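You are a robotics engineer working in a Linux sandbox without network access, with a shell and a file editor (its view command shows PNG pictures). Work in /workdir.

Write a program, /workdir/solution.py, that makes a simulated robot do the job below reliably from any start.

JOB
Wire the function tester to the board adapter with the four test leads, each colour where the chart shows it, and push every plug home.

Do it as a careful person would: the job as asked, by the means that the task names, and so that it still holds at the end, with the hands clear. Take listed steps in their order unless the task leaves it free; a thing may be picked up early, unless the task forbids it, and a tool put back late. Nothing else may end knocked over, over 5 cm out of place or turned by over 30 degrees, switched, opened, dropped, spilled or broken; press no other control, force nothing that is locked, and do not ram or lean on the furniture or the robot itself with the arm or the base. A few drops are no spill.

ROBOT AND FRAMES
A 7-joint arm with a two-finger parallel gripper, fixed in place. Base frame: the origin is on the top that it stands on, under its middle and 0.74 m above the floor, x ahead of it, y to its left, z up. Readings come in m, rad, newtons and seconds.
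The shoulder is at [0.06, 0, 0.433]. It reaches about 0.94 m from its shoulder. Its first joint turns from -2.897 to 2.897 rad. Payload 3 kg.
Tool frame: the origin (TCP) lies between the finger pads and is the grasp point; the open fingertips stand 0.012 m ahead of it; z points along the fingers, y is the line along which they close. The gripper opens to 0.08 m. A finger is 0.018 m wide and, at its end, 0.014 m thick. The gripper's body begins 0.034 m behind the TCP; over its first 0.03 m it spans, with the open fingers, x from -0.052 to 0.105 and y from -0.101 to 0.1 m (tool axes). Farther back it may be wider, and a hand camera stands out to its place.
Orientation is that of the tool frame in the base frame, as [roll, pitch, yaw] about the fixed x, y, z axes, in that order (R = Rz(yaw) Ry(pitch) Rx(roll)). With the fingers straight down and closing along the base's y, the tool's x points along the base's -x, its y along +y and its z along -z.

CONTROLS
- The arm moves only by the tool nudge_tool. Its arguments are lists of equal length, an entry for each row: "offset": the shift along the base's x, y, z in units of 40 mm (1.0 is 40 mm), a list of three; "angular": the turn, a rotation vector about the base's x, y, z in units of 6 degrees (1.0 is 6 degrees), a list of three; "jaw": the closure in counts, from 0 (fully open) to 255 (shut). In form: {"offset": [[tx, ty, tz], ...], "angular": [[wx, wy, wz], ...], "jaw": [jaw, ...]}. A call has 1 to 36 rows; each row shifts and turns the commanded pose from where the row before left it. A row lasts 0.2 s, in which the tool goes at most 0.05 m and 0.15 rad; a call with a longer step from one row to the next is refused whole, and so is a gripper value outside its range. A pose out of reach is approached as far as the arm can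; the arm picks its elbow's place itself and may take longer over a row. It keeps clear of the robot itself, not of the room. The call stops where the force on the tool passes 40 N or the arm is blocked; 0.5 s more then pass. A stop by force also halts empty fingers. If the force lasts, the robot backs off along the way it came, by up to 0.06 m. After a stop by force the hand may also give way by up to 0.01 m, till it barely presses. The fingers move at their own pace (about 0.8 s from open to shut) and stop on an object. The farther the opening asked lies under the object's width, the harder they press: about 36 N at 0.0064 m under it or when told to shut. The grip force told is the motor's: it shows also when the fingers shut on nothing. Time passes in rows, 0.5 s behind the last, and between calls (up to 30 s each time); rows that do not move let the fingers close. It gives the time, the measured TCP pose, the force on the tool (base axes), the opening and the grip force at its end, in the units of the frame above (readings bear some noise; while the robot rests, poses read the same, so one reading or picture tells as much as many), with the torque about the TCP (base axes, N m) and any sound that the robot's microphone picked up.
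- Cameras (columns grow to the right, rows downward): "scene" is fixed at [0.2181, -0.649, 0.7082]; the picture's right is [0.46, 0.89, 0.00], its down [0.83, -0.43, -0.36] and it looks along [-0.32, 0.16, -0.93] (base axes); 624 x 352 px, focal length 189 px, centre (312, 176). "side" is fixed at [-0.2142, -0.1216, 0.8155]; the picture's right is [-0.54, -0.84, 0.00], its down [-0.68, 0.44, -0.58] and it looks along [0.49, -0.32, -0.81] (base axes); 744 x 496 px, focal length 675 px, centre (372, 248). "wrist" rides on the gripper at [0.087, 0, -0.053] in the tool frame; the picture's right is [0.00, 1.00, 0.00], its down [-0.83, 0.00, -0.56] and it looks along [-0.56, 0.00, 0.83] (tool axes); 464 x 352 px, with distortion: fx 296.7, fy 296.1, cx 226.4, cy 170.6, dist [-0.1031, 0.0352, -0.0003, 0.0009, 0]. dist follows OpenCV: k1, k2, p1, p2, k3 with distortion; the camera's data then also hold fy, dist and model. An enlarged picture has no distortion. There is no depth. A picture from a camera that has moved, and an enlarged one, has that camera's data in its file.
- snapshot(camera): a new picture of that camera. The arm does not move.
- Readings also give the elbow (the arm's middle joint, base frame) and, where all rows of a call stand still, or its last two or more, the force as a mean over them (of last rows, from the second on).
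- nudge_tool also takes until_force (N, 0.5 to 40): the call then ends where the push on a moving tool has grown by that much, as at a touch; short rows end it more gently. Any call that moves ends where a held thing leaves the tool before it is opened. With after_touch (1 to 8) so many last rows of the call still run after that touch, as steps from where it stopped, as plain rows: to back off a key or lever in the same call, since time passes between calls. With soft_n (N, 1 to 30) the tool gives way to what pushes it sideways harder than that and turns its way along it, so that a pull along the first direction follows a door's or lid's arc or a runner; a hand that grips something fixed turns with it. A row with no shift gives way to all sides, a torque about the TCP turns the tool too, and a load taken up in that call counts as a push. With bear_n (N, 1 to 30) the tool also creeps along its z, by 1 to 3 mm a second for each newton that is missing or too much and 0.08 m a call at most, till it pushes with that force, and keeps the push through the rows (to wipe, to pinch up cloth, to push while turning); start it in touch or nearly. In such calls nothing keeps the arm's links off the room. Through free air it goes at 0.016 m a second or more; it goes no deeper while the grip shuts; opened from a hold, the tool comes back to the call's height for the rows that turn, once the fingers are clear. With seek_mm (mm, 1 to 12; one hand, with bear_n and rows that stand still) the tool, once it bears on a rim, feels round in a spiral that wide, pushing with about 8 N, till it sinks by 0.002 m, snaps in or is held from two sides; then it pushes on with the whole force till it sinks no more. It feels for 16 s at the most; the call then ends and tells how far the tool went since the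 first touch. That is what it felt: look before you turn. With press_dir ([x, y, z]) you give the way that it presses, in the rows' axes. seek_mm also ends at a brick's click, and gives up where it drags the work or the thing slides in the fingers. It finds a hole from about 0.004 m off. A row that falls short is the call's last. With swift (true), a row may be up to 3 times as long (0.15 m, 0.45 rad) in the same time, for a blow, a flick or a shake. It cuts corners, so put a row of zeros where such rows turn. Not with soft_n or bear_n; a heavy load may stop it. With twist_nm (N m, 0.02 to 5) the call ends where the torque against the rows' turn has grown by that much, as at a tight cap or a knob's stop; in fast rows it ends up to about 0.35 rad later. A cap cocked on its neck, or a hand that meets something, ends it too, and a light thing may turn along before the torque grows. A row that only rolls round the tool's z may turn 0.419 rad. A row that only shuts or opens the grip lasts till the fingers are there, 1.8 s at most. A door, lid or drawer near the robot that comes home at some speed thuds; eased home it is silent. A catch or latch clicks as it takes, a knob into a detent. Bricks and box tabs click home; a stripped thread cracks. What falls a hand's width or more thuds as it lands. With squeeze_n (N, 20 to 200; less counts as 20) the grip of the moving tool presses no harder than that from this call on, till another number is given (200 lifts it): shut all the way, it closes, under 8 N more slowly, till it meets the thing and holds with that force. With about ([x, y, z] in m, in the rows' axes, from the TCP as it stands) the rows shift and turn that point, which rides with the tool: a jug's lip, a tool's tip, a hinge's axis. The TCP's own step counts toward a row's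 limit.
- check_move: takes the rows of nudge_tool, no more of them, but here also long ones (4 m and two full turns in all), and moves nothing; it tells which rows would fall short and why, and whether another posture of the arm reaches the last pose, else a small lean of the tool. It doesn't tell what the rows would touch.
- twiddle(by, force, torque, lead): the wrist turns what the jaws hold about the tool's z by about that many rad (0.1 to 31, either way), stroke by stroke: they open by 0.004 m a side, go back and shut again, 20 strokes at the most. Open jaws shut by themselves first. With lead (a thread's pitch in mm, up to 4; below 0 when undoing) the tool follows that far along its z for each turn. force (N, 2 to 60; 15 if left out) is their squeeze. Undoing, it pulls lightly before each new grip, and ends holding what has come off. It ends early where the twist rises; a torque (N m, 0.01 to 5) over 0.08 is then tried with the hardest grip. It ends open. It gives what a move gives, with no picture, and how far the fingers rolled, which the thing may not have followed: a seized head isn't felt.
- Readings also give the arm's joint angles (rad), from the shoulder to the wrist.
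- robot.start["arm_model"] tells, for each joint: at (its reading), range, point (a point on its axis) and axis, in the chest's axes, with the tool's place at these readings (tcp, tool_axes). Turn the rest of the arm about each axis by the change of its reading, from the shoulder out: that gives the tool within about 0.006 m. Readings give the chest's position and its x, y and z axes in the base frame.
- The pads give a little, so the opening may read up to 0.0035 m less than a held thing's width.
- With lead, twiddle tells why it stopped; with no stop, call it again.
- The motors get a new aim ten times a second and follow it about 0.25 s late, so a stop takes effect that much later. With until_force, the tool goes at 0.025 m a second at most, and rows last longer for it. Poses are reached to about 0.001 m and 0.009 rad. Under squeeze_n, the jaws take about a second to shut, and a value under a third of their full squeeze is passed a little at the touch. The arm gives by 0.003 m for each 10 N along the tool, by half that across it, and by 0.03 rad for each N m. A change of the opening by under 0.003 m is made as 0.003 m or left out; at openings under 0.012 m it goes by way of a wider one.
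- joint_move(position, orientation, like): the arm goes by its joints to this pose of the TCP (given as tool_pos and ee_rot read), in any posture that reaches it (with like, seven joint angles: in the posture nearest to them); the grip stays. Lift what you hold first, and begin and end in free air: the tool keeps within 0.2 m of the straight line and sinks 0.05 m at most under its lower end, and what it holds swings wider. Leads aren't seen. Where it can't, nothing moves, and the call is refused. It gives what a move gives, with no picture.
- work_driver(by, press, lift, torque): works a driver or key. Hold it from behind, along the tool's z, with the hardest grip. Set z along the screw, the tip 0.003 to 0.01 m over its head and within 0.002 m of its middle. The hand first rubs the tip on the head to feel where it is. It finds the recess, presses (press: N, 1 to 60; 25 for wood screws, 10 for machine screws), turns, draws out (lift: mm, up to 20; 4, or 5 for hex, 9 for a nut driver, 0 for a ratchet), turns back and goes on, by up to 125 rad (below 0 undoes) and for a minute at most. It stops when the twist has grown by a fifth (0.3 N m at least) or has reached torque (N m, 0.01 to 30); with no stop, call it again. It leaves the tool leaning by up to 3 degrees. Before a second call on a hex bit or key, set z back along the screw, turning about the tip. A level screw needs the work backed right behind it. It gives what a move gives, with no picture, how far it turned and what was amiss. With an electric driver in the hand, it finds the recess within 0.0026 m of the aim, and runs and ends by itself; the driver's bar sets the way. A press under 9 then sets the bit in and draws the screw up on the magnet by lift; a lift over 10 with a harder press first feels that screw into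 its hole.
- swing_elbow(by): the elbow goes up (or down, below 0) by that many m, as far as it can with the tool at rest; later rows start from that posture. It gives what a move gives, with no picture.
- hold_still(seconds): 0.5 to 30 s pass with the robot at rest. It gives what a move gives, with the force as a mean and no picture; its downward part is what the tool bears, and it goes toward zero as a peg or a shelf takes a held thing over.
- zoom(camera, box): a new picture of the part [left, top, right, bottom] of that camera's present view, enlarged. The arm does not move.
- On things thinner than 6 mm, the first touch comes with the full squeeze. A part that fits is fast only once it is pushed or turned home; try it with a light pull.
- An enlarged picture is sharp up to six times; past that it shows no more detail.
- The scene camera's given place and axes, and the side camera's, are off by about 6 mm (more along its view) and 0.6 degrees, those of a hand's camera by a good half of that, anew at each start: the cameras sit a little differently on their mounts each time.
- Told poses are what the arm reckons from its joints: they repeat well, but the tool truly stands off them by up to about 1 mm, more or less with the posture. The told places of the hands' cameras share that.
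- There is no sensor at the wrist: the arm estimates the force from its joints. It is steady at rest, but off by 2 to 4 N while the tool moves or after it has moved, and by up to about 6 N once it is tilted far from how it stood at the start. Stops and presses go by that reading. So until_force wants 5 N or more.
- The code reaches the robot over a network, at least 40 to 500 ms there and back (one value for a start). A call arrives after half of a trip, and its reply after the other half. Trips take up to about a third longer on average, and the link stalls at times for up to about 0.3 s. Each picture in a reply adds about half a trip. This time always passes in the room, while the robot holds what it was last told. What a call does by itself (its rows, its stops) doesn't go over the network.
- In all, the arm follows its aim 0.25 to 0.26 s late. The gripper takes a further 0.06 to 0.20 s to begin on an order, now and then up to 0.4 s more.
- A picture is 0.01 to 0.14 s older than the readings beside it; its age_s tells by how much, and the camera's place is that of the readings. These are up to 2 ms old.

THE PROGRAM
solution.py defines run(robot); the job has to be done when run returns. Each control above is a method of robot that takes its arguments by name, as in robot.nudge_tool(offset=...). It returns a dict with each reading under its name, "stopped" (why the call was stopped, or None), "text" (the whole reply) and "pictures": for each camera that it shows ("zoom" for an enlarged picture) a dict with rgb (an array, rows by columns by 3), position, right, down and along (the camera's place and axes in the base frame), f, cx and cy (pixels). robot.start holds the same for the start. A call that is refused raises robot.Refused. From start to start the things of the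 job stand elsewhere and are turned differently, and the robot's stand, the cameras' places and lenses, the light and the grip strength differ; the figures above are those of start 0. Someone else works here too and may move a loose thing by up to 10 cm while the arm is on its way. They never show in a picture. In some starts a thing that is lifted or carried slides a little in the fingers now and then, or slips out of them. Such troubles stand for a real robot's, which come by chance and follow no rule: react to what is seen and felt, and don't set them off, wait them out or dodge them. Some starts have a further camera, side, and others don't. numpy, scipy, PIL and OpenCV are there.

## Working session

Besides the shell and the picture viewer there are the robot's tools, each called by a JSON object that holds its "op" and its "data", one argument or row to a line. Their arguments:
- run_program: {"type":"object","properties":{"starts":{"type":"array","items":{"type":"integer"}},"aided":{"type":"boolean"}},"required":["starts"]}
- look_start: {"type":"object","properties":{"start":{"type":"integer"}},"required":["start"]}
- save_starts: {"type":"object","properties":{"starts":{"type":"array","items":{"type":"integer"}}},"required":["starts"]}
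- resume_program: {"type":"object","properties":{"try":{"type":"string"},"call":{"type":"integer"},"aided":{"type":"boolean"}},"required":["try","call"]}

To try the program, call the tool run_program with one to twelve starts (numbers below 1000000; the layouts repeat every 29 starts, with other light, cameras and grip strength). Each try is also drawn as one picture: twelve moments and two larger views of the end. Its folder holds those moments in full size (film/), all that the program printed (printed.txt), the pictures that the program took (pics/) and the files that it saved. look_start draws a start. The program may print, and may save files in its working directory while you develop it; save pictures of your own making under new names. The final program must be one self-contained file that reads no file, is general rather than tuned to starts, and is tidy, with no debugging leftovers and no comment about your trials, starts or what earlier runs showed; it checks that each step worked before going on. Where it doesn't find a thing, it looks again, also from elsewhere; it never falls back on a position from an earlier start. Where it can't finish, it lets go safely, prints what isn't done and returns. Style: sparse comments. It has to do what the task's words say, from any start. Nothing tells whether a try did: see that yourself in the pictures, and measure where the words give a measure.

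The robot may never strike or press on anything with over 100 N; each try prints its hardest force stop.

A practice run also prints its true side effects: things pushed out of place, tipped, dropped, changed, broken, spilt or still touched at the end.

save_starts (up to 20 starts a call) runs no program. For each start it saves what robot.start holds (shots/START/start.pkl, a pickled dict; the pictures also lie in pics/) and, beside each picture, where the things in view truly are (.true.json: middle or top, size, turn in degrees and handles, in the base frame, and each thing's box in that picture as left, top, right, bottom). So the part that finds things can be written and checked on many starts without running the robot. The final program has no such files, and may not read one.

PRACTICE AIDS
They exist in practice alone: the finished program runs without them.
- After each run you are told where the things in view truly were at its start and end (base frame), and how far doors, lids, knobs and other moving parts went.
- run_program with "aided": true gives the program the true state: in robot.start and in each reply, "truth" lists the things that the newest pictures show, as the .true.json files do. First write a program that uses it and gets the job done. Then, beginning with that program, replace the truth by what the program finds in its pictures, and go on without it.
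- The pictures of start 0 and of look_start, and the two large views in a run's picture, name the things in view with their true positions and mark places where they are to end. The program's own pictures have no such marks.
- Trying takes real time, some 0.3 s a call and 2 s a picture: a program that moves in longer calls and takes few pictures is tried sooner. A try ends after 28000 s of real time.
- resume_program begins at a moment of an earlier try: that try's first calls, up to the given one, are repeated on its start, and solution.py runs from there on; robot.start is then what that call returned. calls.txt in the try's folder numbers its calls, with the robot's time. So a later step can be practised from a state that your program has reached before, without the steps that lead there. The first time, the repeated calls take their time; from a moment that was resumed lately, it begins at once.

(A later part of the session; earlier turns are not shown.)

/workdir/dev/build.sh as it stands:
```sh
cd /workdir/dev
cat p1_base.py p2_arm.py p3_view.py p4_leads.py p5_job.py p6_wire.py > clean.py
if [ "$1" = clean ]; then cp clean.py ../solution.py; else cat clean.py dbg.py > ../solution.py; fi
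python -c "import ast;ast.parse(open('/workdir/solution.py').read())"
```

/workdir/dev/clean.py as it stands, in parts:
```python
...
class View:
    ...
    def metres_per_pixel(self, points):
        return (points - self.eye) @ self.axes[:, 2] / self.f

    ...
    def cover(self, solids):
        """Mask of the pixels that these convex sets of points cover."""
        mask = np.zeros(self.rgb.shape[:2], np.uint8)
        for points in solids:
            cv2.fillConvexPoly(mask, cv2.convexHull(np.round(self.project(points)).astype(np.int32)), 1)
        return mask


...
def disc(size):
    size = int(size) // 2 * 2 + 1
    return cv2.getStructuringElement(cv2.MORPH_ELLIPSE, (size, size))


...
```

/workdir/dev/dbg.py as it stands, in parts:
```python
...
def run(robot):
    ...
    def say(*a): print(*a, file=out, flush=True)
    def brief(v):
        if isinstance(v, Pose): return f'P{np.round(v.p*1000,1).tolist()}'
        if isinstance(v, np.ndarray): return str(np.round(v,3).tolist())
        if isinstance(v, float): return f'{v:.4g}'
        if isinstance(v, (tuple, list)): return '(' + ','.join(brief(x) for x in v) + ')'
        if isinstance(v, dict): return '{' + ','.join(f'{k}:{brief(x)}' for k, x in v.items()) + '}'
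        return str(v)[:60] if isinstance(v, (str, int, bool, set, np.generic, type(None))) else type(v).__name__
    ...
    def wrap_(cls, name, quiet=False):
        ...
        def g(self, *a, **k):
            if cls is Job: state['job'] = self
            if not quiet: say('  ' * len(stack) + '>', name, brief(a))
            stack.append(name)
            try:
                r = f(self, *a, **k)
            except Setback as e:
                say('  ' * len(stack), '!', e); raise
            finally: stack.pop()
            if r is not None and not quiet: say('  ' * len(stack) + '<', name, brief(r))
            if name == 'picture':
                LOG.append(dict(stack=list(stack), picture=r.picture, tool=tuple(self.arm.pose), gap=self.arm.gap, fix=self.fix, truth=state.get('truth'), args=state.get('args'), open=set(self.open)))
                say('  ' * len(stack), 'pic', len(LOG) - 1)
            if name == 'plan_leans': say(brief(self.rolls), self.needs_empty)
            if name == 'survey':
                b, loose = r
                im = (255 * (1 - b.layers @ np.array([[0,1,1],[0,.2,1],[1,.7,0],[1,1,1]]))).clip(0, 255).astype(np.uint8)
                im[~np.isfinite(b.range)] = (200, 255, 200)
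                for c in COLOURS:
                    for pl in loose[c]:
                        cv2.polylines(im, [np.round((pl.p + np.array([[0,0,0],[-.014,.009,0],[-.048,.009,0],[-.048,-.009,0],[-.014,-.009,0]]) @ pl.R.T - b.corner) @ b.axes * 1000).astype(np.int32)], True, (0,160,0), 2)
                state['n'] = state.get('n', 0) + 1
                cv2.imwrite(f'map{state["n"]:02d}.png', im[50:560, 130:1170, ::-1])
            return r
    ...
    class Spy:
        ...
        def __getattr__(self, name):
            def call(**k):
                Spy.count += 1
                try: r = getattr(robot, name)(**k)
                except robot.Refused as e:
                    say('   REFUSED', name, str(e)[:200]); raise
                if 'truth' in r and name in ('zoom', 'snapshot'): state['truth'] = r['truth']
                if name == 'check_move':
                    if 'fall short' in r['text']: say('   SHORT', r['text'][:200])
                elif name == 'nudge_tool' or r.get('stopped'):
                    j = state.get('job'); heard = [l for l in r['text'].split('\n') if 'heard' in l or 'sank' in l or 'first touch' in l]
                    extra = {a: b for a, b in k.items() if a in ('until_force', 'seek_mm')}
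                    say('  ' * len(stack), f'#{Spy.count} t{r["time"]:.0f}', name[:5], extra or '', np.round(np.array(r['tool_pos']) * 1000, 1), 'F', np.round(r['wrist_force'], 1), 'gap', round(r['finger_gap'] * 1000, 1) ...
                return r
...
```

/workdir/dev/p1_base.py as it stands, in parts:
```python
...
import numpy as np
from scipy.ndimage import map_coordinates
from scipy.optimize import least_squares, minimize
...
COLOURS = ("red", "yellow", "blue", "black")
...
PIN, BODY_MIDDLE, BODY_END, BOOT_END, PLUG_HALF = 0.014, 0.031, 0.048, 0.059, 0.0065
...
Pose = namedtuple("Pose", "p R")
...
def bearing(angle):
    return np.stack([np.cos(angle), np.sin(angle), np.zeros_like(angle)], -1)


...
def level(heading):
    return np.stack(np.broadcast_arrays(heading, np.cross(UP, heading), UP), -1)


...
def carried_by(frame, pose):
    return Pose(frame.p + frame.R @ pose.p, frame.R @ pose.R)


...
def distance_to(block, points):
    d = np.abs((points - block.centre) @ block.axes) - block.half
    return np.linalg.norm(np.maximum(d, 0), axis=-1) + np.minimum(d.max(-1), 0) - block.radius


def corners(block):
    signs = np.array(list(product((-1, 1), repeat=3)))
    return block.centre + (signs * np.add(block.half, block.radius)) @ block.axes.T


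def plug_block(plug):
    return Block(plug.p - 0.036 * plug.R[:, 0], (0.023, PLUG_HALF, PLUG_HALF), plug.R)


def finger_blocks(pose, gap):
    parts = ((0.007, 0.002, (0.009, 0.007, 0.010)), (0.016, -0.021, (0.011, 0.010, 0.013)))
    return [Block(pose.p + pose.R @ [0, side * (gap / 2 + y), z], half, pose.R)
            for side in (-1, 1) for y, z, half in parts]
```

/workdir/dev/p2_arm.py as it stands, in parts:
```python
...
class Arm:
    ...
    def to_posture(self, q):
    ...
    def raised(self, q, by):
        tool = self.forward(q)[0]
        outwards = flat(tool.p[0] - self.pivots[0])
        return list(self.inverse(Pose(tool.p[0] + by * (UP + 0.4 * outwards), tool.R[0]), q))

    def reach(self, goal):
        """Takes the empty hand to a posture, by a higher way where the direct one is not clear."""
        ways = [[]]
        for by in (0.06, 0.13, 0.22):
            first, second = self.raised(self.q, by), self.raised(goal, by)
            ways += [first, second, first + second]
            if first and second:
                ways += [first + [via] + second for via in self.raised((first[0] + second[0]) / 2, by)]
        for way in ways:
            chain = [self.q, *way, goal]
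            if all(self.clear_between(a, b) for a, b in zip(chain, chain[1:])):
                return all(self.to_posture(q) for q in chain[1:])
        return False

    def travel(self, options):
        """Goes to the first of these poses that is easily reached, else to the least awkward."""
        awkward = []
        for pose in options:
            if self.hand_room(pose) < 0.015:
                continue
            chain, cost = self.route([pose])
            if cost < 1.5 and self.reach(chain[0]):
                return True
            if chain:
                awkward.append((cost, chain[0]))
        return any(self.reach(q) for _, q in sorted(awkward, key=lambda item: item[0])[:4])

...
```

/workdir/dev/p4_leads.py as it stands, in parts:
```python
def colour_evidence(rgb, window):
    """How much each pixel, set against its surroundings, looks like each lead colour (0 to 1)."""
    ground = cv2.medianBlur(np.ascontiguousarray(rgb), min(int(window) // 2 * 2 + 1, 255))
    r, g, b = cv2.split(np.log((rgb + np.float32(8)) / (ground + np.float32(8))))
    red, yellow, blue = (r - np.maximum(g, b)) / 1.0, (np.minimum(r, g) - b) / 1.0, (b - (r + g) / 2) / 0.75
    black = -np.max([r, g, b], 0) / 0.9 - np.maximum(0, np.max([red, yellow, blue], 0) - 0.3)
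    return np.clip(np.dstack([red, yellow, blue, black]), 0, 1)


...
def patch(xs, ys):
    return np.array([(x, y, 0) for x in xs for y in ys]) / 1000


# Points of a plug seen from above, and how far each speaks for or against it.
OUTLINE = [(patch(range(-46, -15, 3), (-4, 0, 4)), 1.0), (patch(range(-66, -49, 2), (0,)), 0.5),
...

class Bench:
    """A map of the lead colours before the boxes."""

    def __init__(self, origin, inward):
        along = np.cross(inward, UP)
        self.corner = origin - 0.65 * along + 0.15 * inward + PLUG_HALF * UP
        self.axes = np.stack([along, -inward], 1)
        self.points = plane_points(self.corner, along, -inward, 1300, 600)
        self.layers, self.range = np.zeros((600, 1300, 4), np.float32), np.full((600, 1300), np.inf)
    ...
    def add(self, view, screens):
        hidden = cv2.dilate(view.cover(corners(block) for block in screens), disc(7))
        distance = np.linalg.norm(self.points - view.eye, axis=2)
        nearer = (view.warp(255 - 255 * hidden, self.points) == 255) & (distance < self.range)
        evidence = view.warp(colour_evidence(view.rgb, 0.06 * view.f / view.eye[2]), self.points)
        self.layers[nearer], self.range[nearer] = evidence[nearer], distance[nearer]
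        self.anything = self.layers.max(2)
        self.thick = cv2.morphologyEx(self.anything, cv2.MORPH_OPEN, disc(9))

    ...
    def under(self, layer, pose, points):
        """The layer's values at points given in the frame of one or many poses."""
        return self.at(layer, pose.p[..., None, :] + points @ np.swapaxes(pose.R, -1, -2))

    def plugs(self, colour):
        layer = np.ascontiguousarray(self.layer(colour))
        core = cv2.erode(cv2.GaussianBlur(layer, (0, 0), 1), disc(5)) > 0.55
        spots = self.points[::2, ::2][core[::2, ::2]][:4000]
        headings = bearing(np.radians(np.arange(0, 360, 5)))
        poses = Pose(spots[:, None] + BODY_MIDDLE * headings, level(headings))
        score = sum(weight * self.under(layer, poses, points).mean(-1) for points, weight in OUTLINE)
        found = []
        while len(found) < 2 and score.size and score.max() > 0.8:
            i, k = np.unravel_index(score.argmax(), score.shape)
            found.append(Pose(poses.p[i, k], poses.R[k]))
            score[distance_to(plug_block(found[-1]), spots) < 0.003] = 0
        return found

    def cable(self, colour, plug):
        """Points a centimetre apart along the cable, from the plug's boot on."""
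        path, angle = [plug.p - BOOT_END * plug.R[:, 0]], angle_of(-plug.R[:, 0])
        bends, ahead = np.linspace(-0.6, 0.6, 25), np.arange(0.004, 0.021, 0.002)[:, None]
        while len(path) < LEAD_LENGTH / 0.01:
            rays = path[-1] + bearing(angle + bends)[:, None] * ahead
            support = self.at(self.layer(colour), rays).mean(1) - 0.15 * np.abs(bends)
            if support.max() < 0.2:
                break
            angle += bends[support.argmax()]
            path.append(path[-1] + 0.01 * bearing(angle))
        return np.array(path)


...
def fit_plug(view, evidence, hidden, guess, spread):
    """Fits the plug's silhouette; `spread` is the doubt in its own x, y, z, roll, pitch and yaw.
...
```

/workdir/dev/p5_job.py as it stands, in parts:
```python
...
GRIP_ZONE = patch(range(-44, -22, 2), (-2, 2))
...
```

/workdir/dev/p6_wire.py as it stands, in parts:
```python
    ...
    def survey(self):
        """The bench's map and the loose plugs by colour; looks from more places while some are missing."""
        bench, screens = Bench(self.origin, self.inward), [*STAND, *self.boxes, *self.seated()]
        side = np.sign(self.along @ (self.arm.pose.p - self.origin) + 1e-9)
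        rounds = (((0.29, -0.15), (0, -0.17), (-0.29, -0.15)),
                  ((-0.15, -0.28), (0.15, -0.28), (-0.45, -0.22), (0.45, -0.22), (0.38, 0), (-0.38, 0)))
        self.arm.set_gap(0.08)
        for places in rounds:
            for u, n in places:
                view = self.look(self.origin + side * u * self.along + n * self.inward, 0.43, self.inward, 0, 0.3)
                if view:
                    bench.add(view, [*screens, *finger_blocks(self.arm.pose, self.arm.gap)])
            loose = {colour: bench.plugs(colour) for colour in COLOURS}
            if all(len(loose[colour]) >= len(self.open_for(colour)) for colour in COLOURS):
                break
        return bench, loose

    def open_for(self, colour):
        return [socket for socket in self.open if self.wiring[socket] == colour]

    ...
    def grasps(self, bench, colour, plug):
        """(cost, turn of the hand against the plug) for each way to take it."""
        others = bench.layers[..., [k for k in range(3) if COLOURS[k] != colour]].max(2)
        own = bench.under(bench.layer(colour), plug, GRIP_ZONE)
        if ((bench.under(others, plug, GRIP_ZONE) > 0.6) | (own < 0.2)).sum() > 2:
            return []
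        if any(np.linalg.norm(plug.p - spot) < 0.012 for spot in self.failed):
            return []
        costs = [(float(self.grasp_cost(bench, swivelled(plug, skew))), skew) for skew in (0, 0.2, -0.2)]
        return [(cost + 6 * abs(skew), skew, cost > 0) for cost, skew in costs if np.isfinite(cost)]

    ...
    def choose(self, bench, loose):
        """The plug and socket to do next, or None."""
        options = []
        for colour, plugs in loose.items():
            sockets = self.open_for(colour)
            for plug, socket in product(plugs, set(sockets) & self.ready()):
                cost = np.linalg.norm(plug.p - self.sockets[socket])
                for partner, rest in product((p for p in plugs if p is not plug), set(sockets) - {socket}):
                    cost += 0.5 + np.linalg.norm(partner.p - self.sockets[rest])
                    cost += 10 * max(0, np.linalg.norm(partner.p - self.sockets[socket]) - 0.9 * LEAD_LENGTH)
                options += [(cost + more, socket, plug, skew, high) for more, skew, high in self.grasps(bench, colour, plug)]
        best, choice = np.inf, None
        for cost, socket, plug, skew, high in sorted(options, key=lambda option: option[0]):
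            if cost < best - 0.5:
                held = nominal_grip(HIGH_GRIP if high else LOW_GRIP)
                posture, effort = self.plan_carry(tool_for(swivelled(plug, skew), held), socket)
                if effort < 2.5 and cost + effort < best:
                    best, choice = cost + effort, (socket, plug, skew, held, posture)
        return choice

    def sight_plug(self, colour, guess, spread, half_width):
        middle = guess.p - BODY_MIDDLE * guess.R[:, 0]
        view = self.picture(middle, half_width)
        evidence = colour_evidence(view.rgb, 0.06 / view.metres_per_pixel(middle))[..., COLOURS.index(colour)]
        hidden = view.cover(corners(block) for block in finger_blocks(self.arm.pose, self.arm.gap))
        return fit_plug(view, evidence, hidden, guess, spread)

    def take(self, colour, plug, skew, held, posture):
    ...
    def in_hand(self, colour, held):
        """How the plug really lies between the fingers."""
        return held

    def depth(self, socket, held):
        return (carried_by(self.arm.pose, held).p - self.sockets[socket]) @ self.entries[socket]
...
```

```bash
cd /workdir && ls runs/010_start0 | head -40 | tr '\n' ' '; cut -c1-230 runs/010_start0/trace.txt | grep -v " pic " | head -150
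```

```text
calls.txt film film.png log.pkl map01.png map02.png map03.png map04.png map05.png map06.png map07.png map08.png map09.png map10.png map11.png map12.png map13.png map14.png map15.png map16.png map17.png map18.png map19.png map20.png map21.png map22.png map23.png map24.png pics printed.txt solution.py trace.txt > study_chart ()
> plan_leans ()
{0:0.3,1:0,3:0,4:0,5:0,6:0,8:0,9:0} {0: set(), 1: set(), 3: set(), 4: set(), 5: set(), 6: set(), 8: set(), 9: set()}
> survey ()
   #37 t48 nudge  [ 296.2 -409.3  387.5] F [ 1.8  1.7 -1.3] gap 80.0  
< survey (Bench,{red:(P[283.6, -333.8, 6.5],P[360.0, -413.0, 6.5]),yellow:(P[500.4, -474.4, 6.5],P[568.3, -562.1, 6.5]),blue:(P[254.8, -279.6, 6.5],P[170.5, -212.1, 6.5]),black:(P[206.7, -228.7, 6.5],P[120.5, -159.4, 6.5])})
> choose (Bench,{red:(P[283.6, -333.8, 6.5],P[360.0, -413.0, 6.5]),yellow:(P[500.4, -474.4, 6.5],P[568.3, -562.1, 6.5]),blue:(P[254.8, -279.6, 6.5],P[170.5, -212.1, 6.5]),black:(P[206.7, -228.7, 6.5],P[120.5, -159.4, 6.5])})
< choose (6,P[360.0, -413.0, 6.5],0,P[-31.2, 0.0, 16.5],[-0.917, 0.619, -0.087, 2.193, 0.638, 0.457, -2.368])
> connect (6,P[360.0, -413.0, 6.5],0,P[-31.2, 0.0, 16.5],[-0.917, 0.619, -0.087, 2.193, 0.638, 0.457, -2.368])
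  > take (red,P[360.0, -413.0, 6.5],0,P[-31.2, 0.0, 16.5],[-0.917, 0.619, -0.087, 2.193, 0.638, 0.457, -2.368])
     #47 t62 nudge  [ 144.6 -272.2  335.9] F [0.5 0.4 0.7] gap 28.3  
    > sight_plug (red,P[360.0, -413.0, 6.5],(0.004,0.004,0,0,0,0.1),0.07)
    < sight_plug (P[359.5, -415.2, 6.5],0.937)
     #52 t68 nudge  [ 335.  -439.5   36. ] F [1.5 2.5 0.3] gap 28.3  
     #53 t70 nudge {'until_force': 8} [ 335.7 -439.2   15.7] F [0.8 1.8 0.1] gap 28.3  
     #54 t71 nudge  [ 335.6 -439.1   15.7] F [0.7 1.8 0.1] gap 12.2  
     #55 t73 nudge  [ 313.7 -460.2   27.9] F [ 0.6  2.1 -1.2] gap 12.2  
     #56 t75 nudge  [ 313.6 -459.8   80.1] F [ 1.9  1.  -1.3] gap 12.2  
  > carry (P[374.1, -465.5, 85.8],(P[417.3, -422.4, 85.1]))
  > in_hand (red,P[-31.2, 0.0, 16.5])
  < in_hand P[-31.2, 0.0, 16.5]
  > carry (P[417.3, -422.4, 85.1],(P[417.3, -422.4, 45.1],P[437.8, -401.9, 45.1]))
  > push_home (6,P[-31.2, 0.0, 16.5],0)
     #62 t83 nudge {'until_force': 10} [ 417.7 -422.2   45.6] F [0.4 1.9 0.7] gap 12.2  
     #63 t84 nudge {'until_force': 8} [ 424.7 -414.6   45.6] F [ 0.9  0.8 -0.5] gap 12.2  
     #64 t87 nudge {'until_force': 7} [ 430.8 -409.2   45.2] F [-3.7 -3.4 -0.4] gap 12.2  
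     #65 t92 nudge {'until_force': 20.97970989700386} [ 437.3 -402.6   45.5] F [-16.1 -13.5  -2.1] gap 12.2  ['heard: snap']
> let_go ()
   #66 t94 nudge  [ 437.3 -402.6   45.4] F [ 0.8  1.5 -0.8] gap 22.0  
   #67 t96 nudge  [ 428.4 -412.   108.9] F [0.2 1.8 0.1] gap 22.0  
> survey ()
   #68 t98 nudge  [ 428.8 -411.4  108.9] F [0.7 1.7 0.7] gap 80.0  
< survey (Bench,{red:(P[285.0, -335.2, 6.5],P[289.8, -563.3, 6.5]),yellow:(P[500.4, -474.4, 6.5],P[568.3, -562.1, 6.5]),blue:(P[254.8, -279.6, 6.5],P[170.5, -212.1, 6.5]),black:(P[206.7, -228.7, 6.5],P[120.5, -159.4, 6.5])})
> choose (Bench,{red:(P[285.0, -335.2, 6.5],P[289.8, -563.3, 6.5]),yellow:(P[500.4, -474.4, 6.5],P[568.3, -562.1, 6.5]),blue:(P[254.8, -279.6, 6.5],P[170.5, -212.1, 6.5]),black:(P[206.7, -228.7, 6.5],P[120.5, -159.4, 6.5])})
< choose (0,P[285.0, -335.2, 6.5],0,P[-31.2, 0.0, 16.5],[-0.544, 0.539, -0.428, 2.462, 1.142, 0.479, -2.808])
> connect (0,P[285.0, -335.2, 6.5],0,P[-31.2, 0.0, 16.5],[-0.544, 0.539, -0.428, 2.462, 1.142, 0.479, -2.808])
  > take (red,P[285.0, -335.2, 6.5],0,P[-31.2, 0.0, 16.5],[-0.544, 0.539, -0.428, 2.462, 1.142, 0.479, -2.808])
     #78 t112 nudge  [ 144.3 -271.7  335.9] F [0.8 1.7 0.8] gap 27.9  
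    > sight_plug (red,P[285.0, -335.2, 6.5],(0.004,0.004,0,0,0,0.1),0.07)
    < sight_plug (P[283.1, -334.9, 6.5],0.9379)
     #83 t119 nudge  [ 259.1 -359.3   35.8] F [0.4 2.3 1.6] gap 27.9  
     #84 t121 nudge {'until_force': 8} [ 259.1 -358.9   15.9] F [0.8 1.2 2.3] gap 27.9  
     #85 t122 nudge  [ 259.  -358.9   16. ] F [0.8 1.3 2.5] gap 12.2  
     #86 t123 nudge  [ 237.6 -380.2   27.8] F [1.5 3.9 0. ] gap 12.2  
     #87 t125 nudge  [ 237.8 -380.4   80.7] F [ 0.2  1.4 -1.3] gap 12.2  
  > carry (P[154.9, -246.0, 86.1],(P[200.0, -204.9, 85.0]))
  > in_hand (red,P[-31.2, 0.0, 16.5])
  < in_hand P[-31.2, 0.0, 16.5]
  > carry (P[200.0, -204.9, 85.0],(P[200.0, -204.9, 45.0],P[220.5, -184.3, 45.0]))
  > push_home (0,P[-31.2, 0.0, 16.5],0.3)
     #93 t134 nudge {'until_force': 10} [ 200.4 -204.5   45. ] F [1.2 1.7 2.2] gap 12.2  
     #94 t136 nudge {'until_force': 8} [ 208.3 -197.    44.6] F [-0.4  1.5  0.6] gap 12.2  
     #95 t138 nudge {'until_force': 7} [ 211.8 -193.7   45.5] F [1.5 1.1 0.2] gap 12.2 stopped in row 7: the force on the tool changed by as much as was aske 
     #96 t139 nudge  [ 208.9 -196.7   45.2] F [ 0.9  2.1 -0.5] gap 12.2  
     #97 t144 nudge {'seek_mm': 5} [ 220.2 -185.4   46.4] F [-0.4  0.6  0.4] gap 12.2 stopped in row 5: it sank and bears again, or is held from two sides;  ['the tool went since the first touch: [0.0071, 0.0069, 0.0009]', 'heard:
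     #98 t146 nudge {'until_force': 26.0} [ 220.2 -185.4   46.6] F [ 0.5 -0.4 -0.9] gap 12.2 stopped in row 11: the force on the tool changed by as much as was ask 
> let_go ()
   #99 t148 nudge  [ 220.2 -185.5   46.5] F [0.2 2.1 0.3] gap 22.0  
   #100 t149 nudge  [ 224.8 -206.9  105.9] F [ 0.8  1.7 -1.1] gap 22.0  
> survey ()
   #101 t151 nudge  [ 224.8 -206.9  105.7] F [ 0.7  1.7 -1.1] gap 79.6  
< survey (Bench,{red:(P[167.4, -293.7, 6.5],P[183.8, -404.9, 6.5]),yellow:(P[500.4, -474.4, 6.5],P[568.3, -562.1, 6.5]),blue:(P[254.8, -279.6, 6.5],P[170.5, -212.1, 6.5]),black:(P[120.5, -159.4, 6.5],P[206.7, -225.9, 6.5])})
> choose (Bench,{red:(P[167.4, -293.7, 6.5],P[183.8, -404.9, 6.5]),yellow:(P[500.4, -474.4, 6.5],P[568.3, -562.1, 6.5]),blue:(P[254.8, -279.6, 6.5],P[170.5, -212.1, 6.5]),black:(P[120.5, -159.4, 6.5],P[206.7, -225.9, 6.5])})
< choose (5,P[568.3, -562.1, 6.5],0,P[-31.2, 0.0, 16.5],[-0.913, 1.177, -0.012, 1.084, 0.293, 0.912, -1.8])
> connect (5,P[568.3, -562.1, 6.5],0,P[-31.2, 0.0, 16.5],[-0.913, 1.177, -0.012, 1.084, 0.293, 0.912, -1.8])
  > take (yellow,P[568.3, -562.1, 6.5],0,P[-31.2, 0.0, 16.5],[-0.913, 1.177, -0.012, 1.084, 0.293, 0.912, -1.8])
     #112 t167 nudge  [ 521.2 -593.4  342.6] F [-1.4  2.8  2.4] gap 27.6  
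    > sight_plug (yellow,P[568.3, -562.1, 6.5],(0.004,0.004,0,0,0,0.1),0.07)
    < sight_plug (P[566.9, -564.0, 6.5],0.923)
     #117 t172 nudge  [ 539.6 -584.5   35.5] F [1.5 1.7 0. ] gap 27.6  
     #118 t174 nudge {'until_force': 8} [ 539.7 -584.8   15.6] F [1.7 0.5 0.3] gap 27.6  
     #119 t175 nudge  [ 539.6 -584.7   15.4] F [1.9 0.6 0.3] gap 12.2  
     #120 t176 nudge  [ 515.9 -602.8   28.1] F [ 2.5  2.1 -0.2] gap 12.2  
     #121 t178 nudge  [ 515.7 -602.8   80.7] F [ 0.6  1.8 -0.8] gap 12.2  
  > carry (P[345.8, -437.2, 85.8],(P[389.0, -394.1, 85.1]))
  > in_hand (yellow,P[-31.2, 0.0, 16.5])
  < in_hand P[-31.2, 0.0, 16.5]
  > carry (P[389.0, -394.1, 85.1],(P[389.0, -394.1, 45.1],P[409.5, -373.6, 45.1]))
  > push_home (5,P[-31.2, 0.0, 16.5],0)
     #128 t188 nudge {'until_force': 10} [ 389.3 -393.9   45.6] F [1.4 0.8 1.7] gap 12.2  
     #129 t190 nudge {'until_force': 8} [ 396.4 -385.8   45.4] F [ 0.4  0.3 -0.5] gap 12.2  
     #130 t192 nudge {'until_force': 7} [ 402.  -381.6   45.8] F [-4.4 -3.9  0. ] gap 12.2  
     #131 t197 nudge {'until_force': 20.13129301897613} [ 408.6 -374.9   45.5] F [ 0.2  0.4 -0.4] gap 12.2 stopped in row 19: the force on the tool changed by as much as was ask ['heard: snap']
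> let_go ()
   #132 t198 nudge  [ 408.5 -375.1   45.5] F [0.2 0.6 0.6] gap 22.0  
   #133 t200 nudge  [ 398.3 -385.1  108.1] F [ 2.4  1.3 -0.4] gap 22.0  
> survey ()
   #134 t202 nudge  [ 398.6 -385.4  108.7] F [-0.7  1.9 -0.9] gap 79.8  
< survey (Bench,{red:(P[167.4, -293.7, 6.5],P[179.7, -400.8, 6.5]),yellow:(P[499.2, -494.3, 6.5]),blue:(P[254.8, -279.6, 6.5],P[170.5, -212.1, 6.5]),black:(P[120.5, -159.4, 6.5],P[205.3, -230.1, 6.5])})
> choose (Bench,{red:(P[167.4, -293.7, 6.5],P[179.7, -400.8, 6.5]),yellow:(P[499.2, -494.3, 6.5]),blue:(P[254.8, -279.6, 6.5],P[170.5, -212.1, 6.5]),black:(P[120.5, -159.4, 6.5],P[205.3, -230.1, 6.5])})
< choose (4,P[254.8, -279.6, 6.5],0,P[-31.2, 0.0, 16.5],[-0.701, 0.44, -0.242, 2.624, 1.169, 0.345, -2.951])
> connect (4,P[254.8, -279.6, 6.5],0,P[-31.2, 0.0, 16.5],[-0.701, 0.44, -0.242, 2.624, 1.169, 0.345, -2.951])
  > take (blue,P[254.8, -279.6, 6.5],0,P[-31.2, 0.0, 16.5],[-0.701, 0.44, -0.242, 2.624, 1.169, 0.345, -2.951])
     #144 t215 nudge  [ 144.3 -271.6  336. ] F [2.1 0.  0.3] gap 27.7  
    > sight_plug (blue,P[254.8, -279.6, 6.5],(0.004,0.004,0,0,0,0.1),0.07)
    < sight_plug (P[252.3, -279.8, 6.5],0.9076)
     #149 t222 nudge  [ 229.9 -305.2   35.8] F [0.5 1.  0.7] gap 27.7  
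     #150 t224 nudge {'until_force': 8} [ 230.2 -306.    16.1] F [0.3 1.1 0.7] gap 27.7  
     #151 t225 nudge  [ 230.2 -305.9   16. ] F [0.4 1.1 0.7] gap 12.2  
     #152 t227 nudge  [ 210.4 -328.9   28.4] F [2.2 3.1 0.8] gap 12.2  
     #153 t229 nudge  [ 210.8 -328.2   80.7] F [ 0.4  1.4 -1.7] gap 12.2  
  > carry (P[268.1, -359.1, 86.1],(P[311.3, -316.0, 85.4]))
  > in_hand (blue,P[-31.2, 0.0, 16.5])
  < in_hand P[-31.2, 0.0, 16.5]
  > carry (P[311.3, -316.0, 85.4],(P[311.3, -316.0, 45.4],P[331.8, -295.4, 45.4]))
  > push_home (4,P[-31.2, 0.0, 16.5],0)
     #159 t237 nudge {'until_force': 10} [ 311.2 -315.6   45.2] F [1.5 1.3 0.5] gap 12.2  
     #160 t238 nudge {'until_force': 8} [ 318.8 -308.4   45.1] F [0.4 0.7 0.1] gap 12.2  
     #161 t240 nudge {'until_force': 7} [ 325.6 -302.1   45.4] F [-1.4 -1.9  0. ] gap 12.2  
     #162 t245 nudge {'until_force': 23.666270204705327} [ 330.9 -296.8   45.8] F [ 1.1 -0.2 -0.3] gap 12.2 stopped in row 19: the force on the tool changed by as much as was ask ['heard: snap']
> let_go ()
   #163 t246 nudge  [ 330.9 -296.8   45.5] F [-0.1  1.4  1.4] gap 22.0  
   #164 t248 nudge  [ 320.5 -305.8  107.6] F [ 1.8  1.6 -0.8] gap 22.0  
> survey ()
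   #165 t250 nudge  [ 320.6 -305.8  107.3] F [ 1.8  1.6 -0.7] gap 79.4  
< survey (Bench,{red:(P[167.4, -293.7, 6.5],P[183.8, -404.9, 6.5]),yellow:(P[500.6, -492.9, 6.5]),blue:(P[170.5, -212.1, 6.5],P[64.4, -354.8, 6.5]),black:(P[120.5, -159.4, 6.5],P[207.0, -211.6, 6.5])})
> choose (Bench,{red:(P[167.4, -293.7, 6.5],P[183.8, -404.9, 6.5]),yellow:(P[500.6, -492.9, 6.5]),blue:(P[170.5, -212.1, 6.5],P[64.4, -354.8, 6.5]),black:(P[120.5, -159.4, 6.5],P[207.0, -211.6, 6.5])})
< choose (9,P[170.5, -212.1, 6.5],0,P[-31.2, 0.0, 16.5],[-1.873, 0.452, 0.197, 2.901, -1.03, -0.059, -1.449])
> connect (9,P[170.5, -212.1, 6.5],0,P[-31.2, 0.0, 16.5],[-1.873, 0.452, 0.197, 2.901, -1.03, -0.059, -1.449])
  > take (blue,P[170.5, -212.1, 6.5],0,P[-31.2, 0.0, 16.5],[-1.873, 0.452, 0.197, 2.901, -1.03, -0.059, -1.449])
     #175 t264 nudge  [ 521.9 -593.7  343.1] F [1.  2.6 1.5] gap 27.7  
   REFUSED joint_move it found no way there; nothing moved
     ! the plug was not reached
   ! the plug was not reached
> let_go ()
> survey ()
   #179 t270 nudge  [ 249.1 -593.5  263.2] F [1.7 1.6 1.6] gap 79.4  
< survey (Bench,{red:(P[167.4, -293.7, 6.5],P[166.8, -361.6, 6.5]),yellow:(P[500.6, -492.9, 6.5]),blue:(P[170.5, -212.1, 6.5],P[64.4, -354.8, 6.5]),black:(P[120.5, -159.4, 6.5],P[207.0, -211.6, 6.5])})
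> choose (Bench,{red:(P[167.4, -293.7, 6.5],P[166.8, -361.6, 6.5]),yellow:(P[500.6, -492.9, 6.5]),blue:(P[170.5, -212.1, 6.5],P[64.4, -354.8, 6.5]),black:(P[120.5, -159.4, 6.5],P[207.0, -211.6, 6.5])})
< choose (9,P[64.4, -354.8, 6.5],0,P[-30.7, 0.0, 18.6],[-1.557, 0.444, 0.017, 2.557, -0.218, 0.358, -3.248])
> connect (9,P[64.4, -354.8, 6.5],0,P[-30.7, 0.0, 18.6],[-1.557, 0.444, 0.017, 2.557, -0.218, 0.358, -3.248])
  > take (blue,P[64.4, -354.8, 6.5],0,P[-30.7, 0.0, 18.6],[-1.557, 0.444, 0.017, 2.557, -0.218, 0.358, -3.248])
     #189 t284 nudge  [ 144.3 -272.1  336.1] F [1.4 0.4 1.1] gap 27.7  
    > sight_plug (blue,P[64.4, -354.8, 6.5],(0.004,0.004,0,0,0,0.1),0.07)
    < sight_plug (P[68.0, -349.2, 6.5],0.4095)
     ! the plug is no longer where it was
   ! the plug is no longer where it was
> let_go ()
   #193 t290 nudge  [  76.9 -389.8  109.7] F [1.1 1.3 0.1] gap 27.7  
> survey ()
   #194 t292 nudge  [  76.8 -389.9  109.6] F [1.1 1.4 0.1] gap 80.0  
< survey (Bench,{red:(P[167.4, -296.5, 6.5],P[166.8, -361.6, 6.5]),yellow:(P[500.6, -492.9, 6.5]),blue:(P[170.5, -212.1, 6.5],P[64.4, -354.8, 6.5]),black:(P[119.0, -160.8, 6.5],P[207.0, -211.6, 6.5])})
> choose (Bench,{red:(P[167.4, -296.5, 6.5],P[166.8, -361.6, 6.5]),yellow:(P[500.6, -492.9, 6.5]),blue:(P[170.5, -212.1, 6.5],P[64.4, -354.8, 6.5]),black:(P[119.0, -160.8, 6.5],P[207.0, -211.6, 6.5])})
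< choose (9,P[64.4, -354.8, 6.5],0,P[-30.7, 0.0, 18.6],[-1.57, 0.444, 0.028, 2.557, -0.233, 0.359, -3.237])
> connect (9,P[64.4, -354.8, 6.5],0,P[-30.7, 0.0, 18.6],[-1.57, 0.444, 0.028, 2.557, -0.233, 0.359, -3.237])
  > take (blue,P[64.4, -354.8, 6.5],0,P[-30.7, 0.0, 18.6],[-1.57, 0.444, 0.028, 2.557, -0.233, 0.359, -3.237])
     #204 t307 nudge  [ 521.5 -593.3  343.1] F [-0.7  2.   0.7] gap 27.6  
    > sight_plug (blue,P[64.4, -354.8, 6.5],(0.004,0.004,0,0,0,0.1),0.07)
    < sight_plug (P[68.4, -351.3, 6.5],0.4083)
     ! the plug is no longer where it was
```

```bash
cd /workdir && python - <<'EOF'
import cv2,numpy as np
L=[cv2.imread(f'runs/010_start0/map{k:02d}.png') for k in(2,3,4,5)]
cv2.imwrite('v/m.png',cv2.resize(np.vstack([np.hstack(L[:2]),np.hstack(L[2:])]),None,fx=.7,fy=.7,interpolation=cv2.INTER_AREA))
EOF
```

```text
(no output)
```

View /workdir/v/m.png

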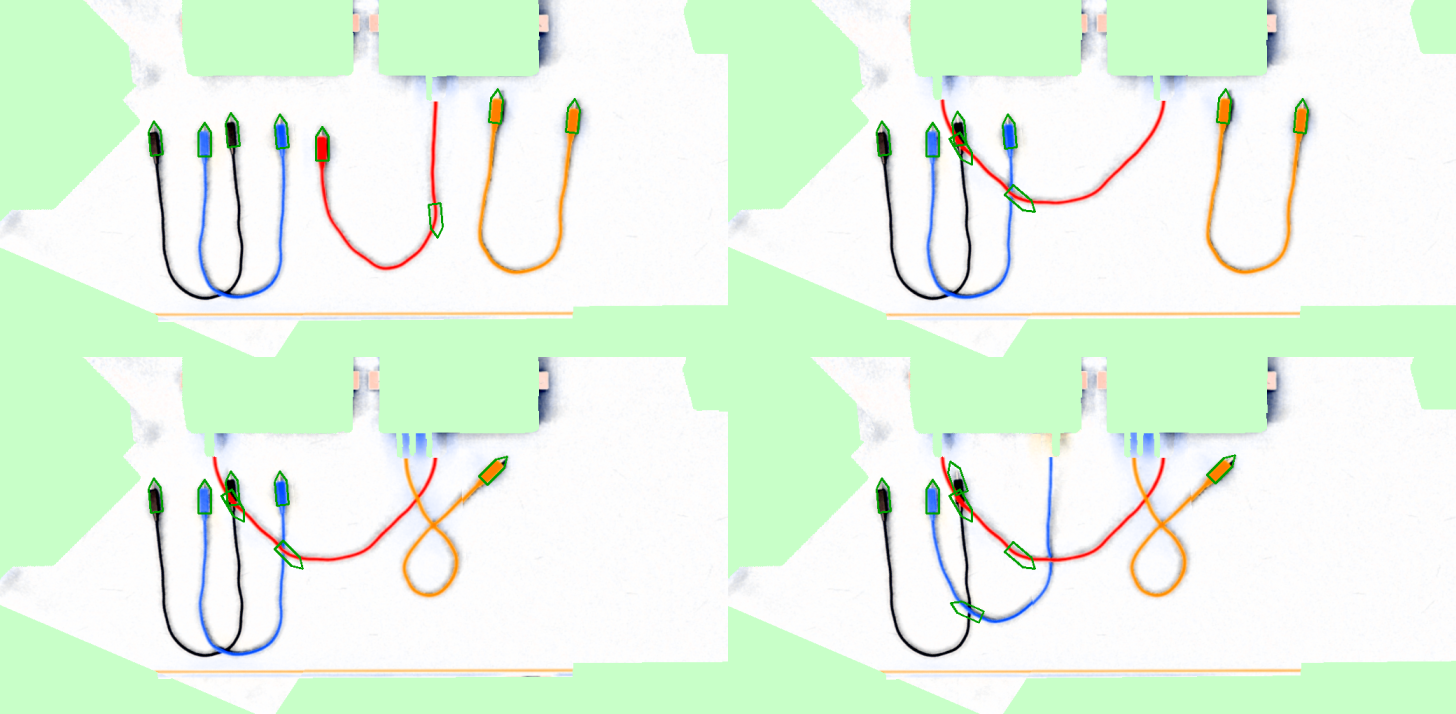

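```bash
cd /workdir && cat > dev/ed.py <<'EOF'
def sub(f,*pairs):
    s=open('/workdir/dev/'+f).read()
    for a,b in zip(pairs[::2],pairs[1::2]):
        assert s.count(a)==1,(f,s.count(a),a)
        s=s.replace(a,b)
    open('/workdir/dev/'+f,'w').write(s)
def between(f,a,b,new):
    s=open('/workdir/dev/'+f).read()
    i=s.index(a);j=s.index(b,i) if b else len(s)
    open('/workdir/dev/'+f,'w').write(s[:i]+new+s[j:])
EOF
cd dev && python - <<'EOF'
from ed import *
sub('p1_base.py',"from scipy.ndimage import map_coordinates","from scipy.ndimage import distance_transform_edt, map_coordinates")
sub('p4_leads.py','def colour_evidence(rgb, window):','def colour_evidence(rgb, window, ignore=None):',
"    ground = cv2.medianBlur(np.ascontiguousarray(rgb), min(int(window) // 2 * 2 + 1, 255))\n",
"""    ground = rgb
    if ignore is not None and not ignore.all():
        ground = rgb[tuple(distance_transform_edt(ignore, return_distances=False, return_indices=True))]
    ground = cv2.medianBlur(np.ascontiguousarray(ground), min(int(window) // 2 * 2 + 1, 201))
""",
"0.06 * view.f / view.eye[2])","0.06 * view.f / view.eye[2], hidden)")
between('p4_leads.py','# Points of a plug seen','class Bench','''# Points of a plug seen from above: those that should show its colour, and those that should not.
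BODY = patch(range(-45, -16, 2), (-4, 0, 4))
OUTLINE = [(patch(range(-45, -16, 2), (-4, 4)), 1.0), (patch(range(-70, -49, 2), (0,)), 0.5),
           (patch(range(-10, -1, 2), (-4, 0, 4)), -0.4), (patch(range(-60, -52, 2), (-7, 7)), -0.25),
           (patch(range(-46, -15, 5), (-11, 11)), -0.35)]


''')
between('p4_leads.py','    def plugs(','    def cable(','''    def others(self, colour):
        """The lead colours but this one; black is left out, as shadows pass for it."""
        return self.layers[..., [k for k in range(3) if COLOURS[k] != colour]].max(2)

    def plugs(self, colour, count):
        layer = np.ascontiguousarray(self.layer(colour))
        layer_or_cover = np.maximum(layer, 0.6 * self.others(colour))
        core = (cv2.blur(layer, (13, 13)) > 0.3) & (cv2.erode(self.anything, disc(7)) > 0.4)
        spots = self.points[::2, ::2][core[::2, ::2]][:4000]
        headings = bearing(np.radians(np.arange(0, 360, 5)))
        poses = Pose(spots[:, None] + BODY_MIDDLE * headings, level(headings))
        score = sum(weight * self.under(layer_or_cover if weight > 0 else layer, poses, points).mean(-1)
                    for points, weight in OUTLINE)
        score[(self.under(self.anything, poses, BODY) > 0.4).mean(-1) < 0.85] = 0
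        score[self.under(layer, poses, BODY).mean(-1) < 0.35] = 0
        found = []
        while len(found) < count and score.size and score.max() > 0.75:
            i, k = np.unravel_index(score.argmax(), score.shape)
            found.append(Pose(poses.p[i, k], poses.R[k]))
            score[distance_to(plug_block(found[-1]), spots) < 0.003] = 0
        return found

''')
sub('p6_wire.py',"bench.plugs(colour) for","bench.plugs(colour, len(self.open_for(colour))) for",
"""        others = bench.layers[..., [k for k in range(3) if COLOURS[k] != colour]].max(2)
        own = bench.under(bench.layer(colour), plug, GRIP_ZONE)
        if ((bench.under(others, plug, GRIP_ZONE) > 0.6) | (own < 0.2)).sum() > 2:
""","""        own, other = (bench.under(layer, plug, GRIP_ZONE) for layer in (bench.layer(colour), bench.others(colour)))
        if ((other > 0.6) | (own < 0.2)).sum() > 2:
""",
"cost += 0.5 + np.linalg.norm(partner.p - self.sockets[rest])","cost += np.linalg.norm(partner.p - self.sockets[rest]) - 1.0",
'''        evidence = colour_evidence(view.rgb, 0.06 / view.metres_per_pixel(middle))[..., COLOURS.index(colour)]
        hidden = view.cover(corners(block) for block in finger_blocks(self.arm.pose, self.arm.gap))
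        return fit_plug(view, evidence, hidden, guess, spread)
''','''        fingers = finger_blocks(self.arm.pose, self.arm.gap)
        hidden = view.cover(map(corners, fingers))
        ignore = view.cover(corners(block._replace(radius=0.003)) for block in (*fingers, plug_block(guess)))
        evidence = colour_evidence(view.rgb, 0.04 / view.metres_per_pixel(middle), ignore)
        return fit_plug(view, evidence[..., COLOURS.index(colour)], hidden, guess, spread)
''',
'''        return held

''','''        seen, match = self.sight_plug(colour, carried_by(self.arm.pose, held), (0.003, 0.001, 0.003, 0, 0.1, 0), 0.035)
        return held

''')
between('p2_arm.py','    def reach(','    def travel(','''    def reach(self, goal):
        """Takes the empty hand to a posture, by a higher way where the direct one is not clear or refused."""
        for attempt in range(3):
            ways = [[]]
            for by in (0.06, 0.13, 0.22):
                first, second = self.raised(self.q, by), self.raised(goal, by)
                ways += [second, first, first + second]
                if first and second:
                    ways += [first + [via] + second for via in self.raised((first[0] + second[0]) / 2, by)]
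            chains = ([self.q, *way, goal] for way in ways)
            chain = next((c for c in chains if all(map(self.clear_between, c, c[1:]))), None)
            if chain is None:
                return False
            steps = [a + t * (b - a) for a, b in zip(chain, chain[1:]) for t in np.linspace(0, 1, 2 + 2 * attempt)[1:]]
            if all(self.to_posture(q) for q in steps):
                return True
        return False

''')
sub('dbg.py',"            if not quiet: say('  ' * len(stack) + '>', name, brief(a))",
"            if not quiet: say('  ' * len(stack) + '>', name, brief(a) if name in ('connect','drag','sight_plug') else '')",
"if r is not None and not quiet:","if r is not None and not quiet and name != 'choose':",
"say('   REFUSED', name, str(e)[:200])","say('   REFUSED', name, str(e)[:200], state['job'].arm.q, np.array(k.get('like', 0)))",
"                say('  ' * len(stack), 'pic', len(LOG) - 1)\n","                if 'sight_plug' in stack: say('  ' * len(stack), 'pic', len(LOG) - 1)\n")
EOF
sh build.sh
```

```text
(no output)
```

{"op": "run_program", "data": {
  "starts": [0,17,6],
  "aided": true
}}

```text
start 0: the program ran to its end; ended at 686 s after 486 calls; force stops 1, the hardest at 40 N; side effects: none; picture: runs/011_start0/film.png
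truly, at the start (base frame, m): red test lead middle [0.2, -0.493, 0.003]; red test plug middle [0.264, -0.357, 0.007], turned -46.0 degrees; red test plug middle [0.34, -0.437, 0.007], turned -46.0 degrees; black test lead middle [0.054, -0.325, 0.003]; black test plug middle [0.099, -0.183, 0.007], turned -40.0 degrees; black test plug middle [0.186, -0.251, 0.007], turned -40.0 degrees; yellow test lead middle [0.401, -0.623, 0.003]; yellow test plug middle [0.478, -0.495, 0.007], turned -53.0 degrees; yellow test plug middle [0.545, -0.582, 0.007], turned -53.0 degrees; blue test lead middle [0.094, -0.366, 0.004]; blue test plug middle [0.149, -0.232, 0.007], turned -42.0 degrees; blue test plug middle [0.234, -0.303, 0.007], turned -40.0 degrees
truly, at the end (base frame, m): red test lead middle [0.299, -0.483, 0.009]; red test plug middle [0.294, -0.33, 0.007], turned -25.0 degrees; red test plug middle [0.441, -0.4, 0.036], turned -45.0 degrees; black test lead middle [0.3, -0.408, 0.022]; black test plug middle [0.498, -0.456, 0.036], turned -45.0 degrees; black test plug middle [0.251, -0.209, 0.036], turned -45.0 degrees; yellow test lead middle [0.282, -0.395, 0.022]; yellow test plug middle [0.307, -0.266, 0.036], turned -45.0 degrees; yellow test plug middle [0.413, -0.372, 0.036], turned -45.0 degrees; blue test lead middle [0.332, -0.499, 0.014]; blue test plug middle [0.526, -0.485, 0.036], turned -45.0 degrees; blue test plug middle [0.261, -0.321, 0.007], turned 179.0 degrees
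Trying again: no way was found for the plug.
Trying again: the fingers did not close on the plug alone.
Trying again: no way was found for the plug.
Trying again: the plug was not reached.
Trying again: no plug can be taken or drawn free.
Trying again: no plug can be taken or drawn free.
Trying again: no plug can be taken or drawn free.
Trying again: no plug can be taken or drawn free.
Trying again: no plug can be taken or drawn free.
Trying again: no plug can be taken or drawn free.
Trying again: no plug can be taken or drawn free.
Trying again: no plug can be taken or drawn free.
Trying again: no plug can be taken or drawn free.
Trying again: no plug can be taken or drawn free.
Trying again: no plug can be taken or drawn free.
Trying again: no plug can be taken or drawn free.
Trying again: no plug can be taken or drawn free.
END open {0, 4} time 685.3 calls 486

start 17: the program ran to its end; ended at 1655 s after 970 calls; force stops 2, the hardest at 40 N; side effects: rig blue lead a on the floor; rig blue lead b on the floor; picture: runs/011_start17/film.png
truly, at the start (base frame, m): red test lead middle [0.284, -0.237, 0.003]; red test plug middle [0.178, -0.339, 0.007], turned 108.0 degrees; red test plug middle [0.131, -0.239, 0.007], turned 112.0 degrees; black test lead middle [0.195, -0.7, 0.003]; black test plug middle [0.086, -0.803, 0.007], turned 112.0 degrees; black test plug middle [0.045, -0.701, 0.007], turned 112.0 degrees; yellow test lead middle [0.356, -0.184, 0.004]; yellow test plug middle [0.215, -0.185, 0.009], turned 65.0 degrees; yellow test plug middle [0.24, -0.077, 0.007], turned 64.0 degrees; blue test lead middle [0.272, -0.544, 0.003]; blue test plug middle [0.128, -0.587, 0.007], turned 85.0 degrees; blue test plug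 middle [0.137, -0.477, 0.007], turned 85.0 degrees; wiring chart middle [-0.162, -0.379, 0.133], turned 90.0 degrees
truly, at the end (base frame, m): red test lead middle [0.303, -0.221, 0.003]; red test plug middle [0.225, -0.323, 0.007], turned 112.0 degrees; red test plug middle [0.131, -0.239, 0.007], turned 112.0 degrees; black test lead middle [0.269, -0.74, 0.003]; black test plug middle [0.087, -0.803, 0.007], turned 109.0 degrees; black test plug middle [0.194, -0.632, 0.007], turned 77.0 degrees; yellow test lead middle [0.361, -0.151, 0.003]; yellow test plug middle [0.209, -0.184, 0.007], turned 78.0 degrees; yellow test plug middle [0.238, -0.073, 0.007], turned 84.0 degrees; blue test lead middle [0.455, -0.171, -0.737]; blue test plug middle [0.518, -0.29, -0.733], turned -167.0 degrees; blue test plug middle [0.563, -0.221, -0.733], turned -90.0 degrees
Trying again: the hand was stopped on its way.
Trying again: the hand was stopped on its way.
Trying again: the hand was stopped on its way.
Trying again: the hand was stopped on its way.
Trying again: the hand was stopped on its way.
Trying again: the hand was stopped on its way.
Trying again: the hand was stopped on its way.
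Trying again: the hand was stopped on its way.
Trying again: the hand was stopped on its way.
Trying again: the hand was stopped on its way.
Trying again: the hand was stopped on its way.
Trying again: the hand was stopped on its way.
Trying again: the hand was stopped on its way.
Trying again: the hand was stopped on its way.
Trying again: the hand was stopped on its way.
Trying again: the hand was stopped on its way.
Trying again: the hand was stopped on its way.
Trying again: the hand was stopped on its way.
Trying again: the plug was not reached.
END open {0, 1, 3, 4, 5, 6, 8, 9} time 1654.9 calls 970

start 6: the program ran to its end; ended at 781 s after 509 calls; force stops 0; side effects: none; picture: runs/011_start6/film.png
truly, at the start (base frame, m): red test lead middle [0.635, -0.232, 0.004]; red test plug middle [0.52, -0.135, 0.007], turned 28.0 degrees; red test plug middle [0.617, -0.083, 0.007], turned 28.0 degrees; black test lead middle [0.253, -0.193, 0.003]; black test plug middle [0.171, -0.068, 0.007], turned 12.0 degrees; black test plug middle [0.278, -0.045, 0.007], turned 12.0 degrees; yellow test lead middle [0.702, -0.271, 0.002]; yellow test plug middle [0.603, -0.158, 0.007], turned 20.0 degrees; yellow test plug middle [0.706, -0.12, 0.007], turned 20.0 degrees; blue test lead middle [0.521, -0.167, 0.004]; blue test plug middle [0.415, -0.06, 0.007], turned 24.0 degrees; blue test plug middle [0.516, -0.016, 0.007], turned 24.0 degrees
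truly, at the end (base frame, m): red test lead middle [0.449, -0.086, 0.015]; red test plug middle [0.285, 0.025, 0.036], turned 0.0 degrees; red test plug middle [0.595, 0.029, 0.036], turned 0.0 degrees; black test lead middle [0.495, -0.075, 0.023]; black test plug middle [0.675, 0.029, 0.036], turned 0.0 degrees; black test plug middle [0.325, 0.029, 0.036], turned 0.0 degrees; yellow test lead middle [0.538, -0.139, 0.01]; yellow test plug middle [0.425, -0.053, 0.007], turned 19.0 degrees; yellow test plug middle [0.555, 0.029, 0.036], turned 0.0 degrees; blue test lead middle [0.581, -0.097, 0.015]; blue test plug middle [0.445, 0.026, 0.036], turned 0.0 degrees; blue test plug middle [0.715, 0.029, 0.036], turned 0.0 degrees; wiring chart middle [0.491, 0.262, 0.133], turned 0.0 degrees
Trying again: the fingers did not close on the plug alone.
Trying again: the fingers did not close on the plug alone.
Trying again: no way was found for the plug.
END open set() time 781.2 calls 509
```

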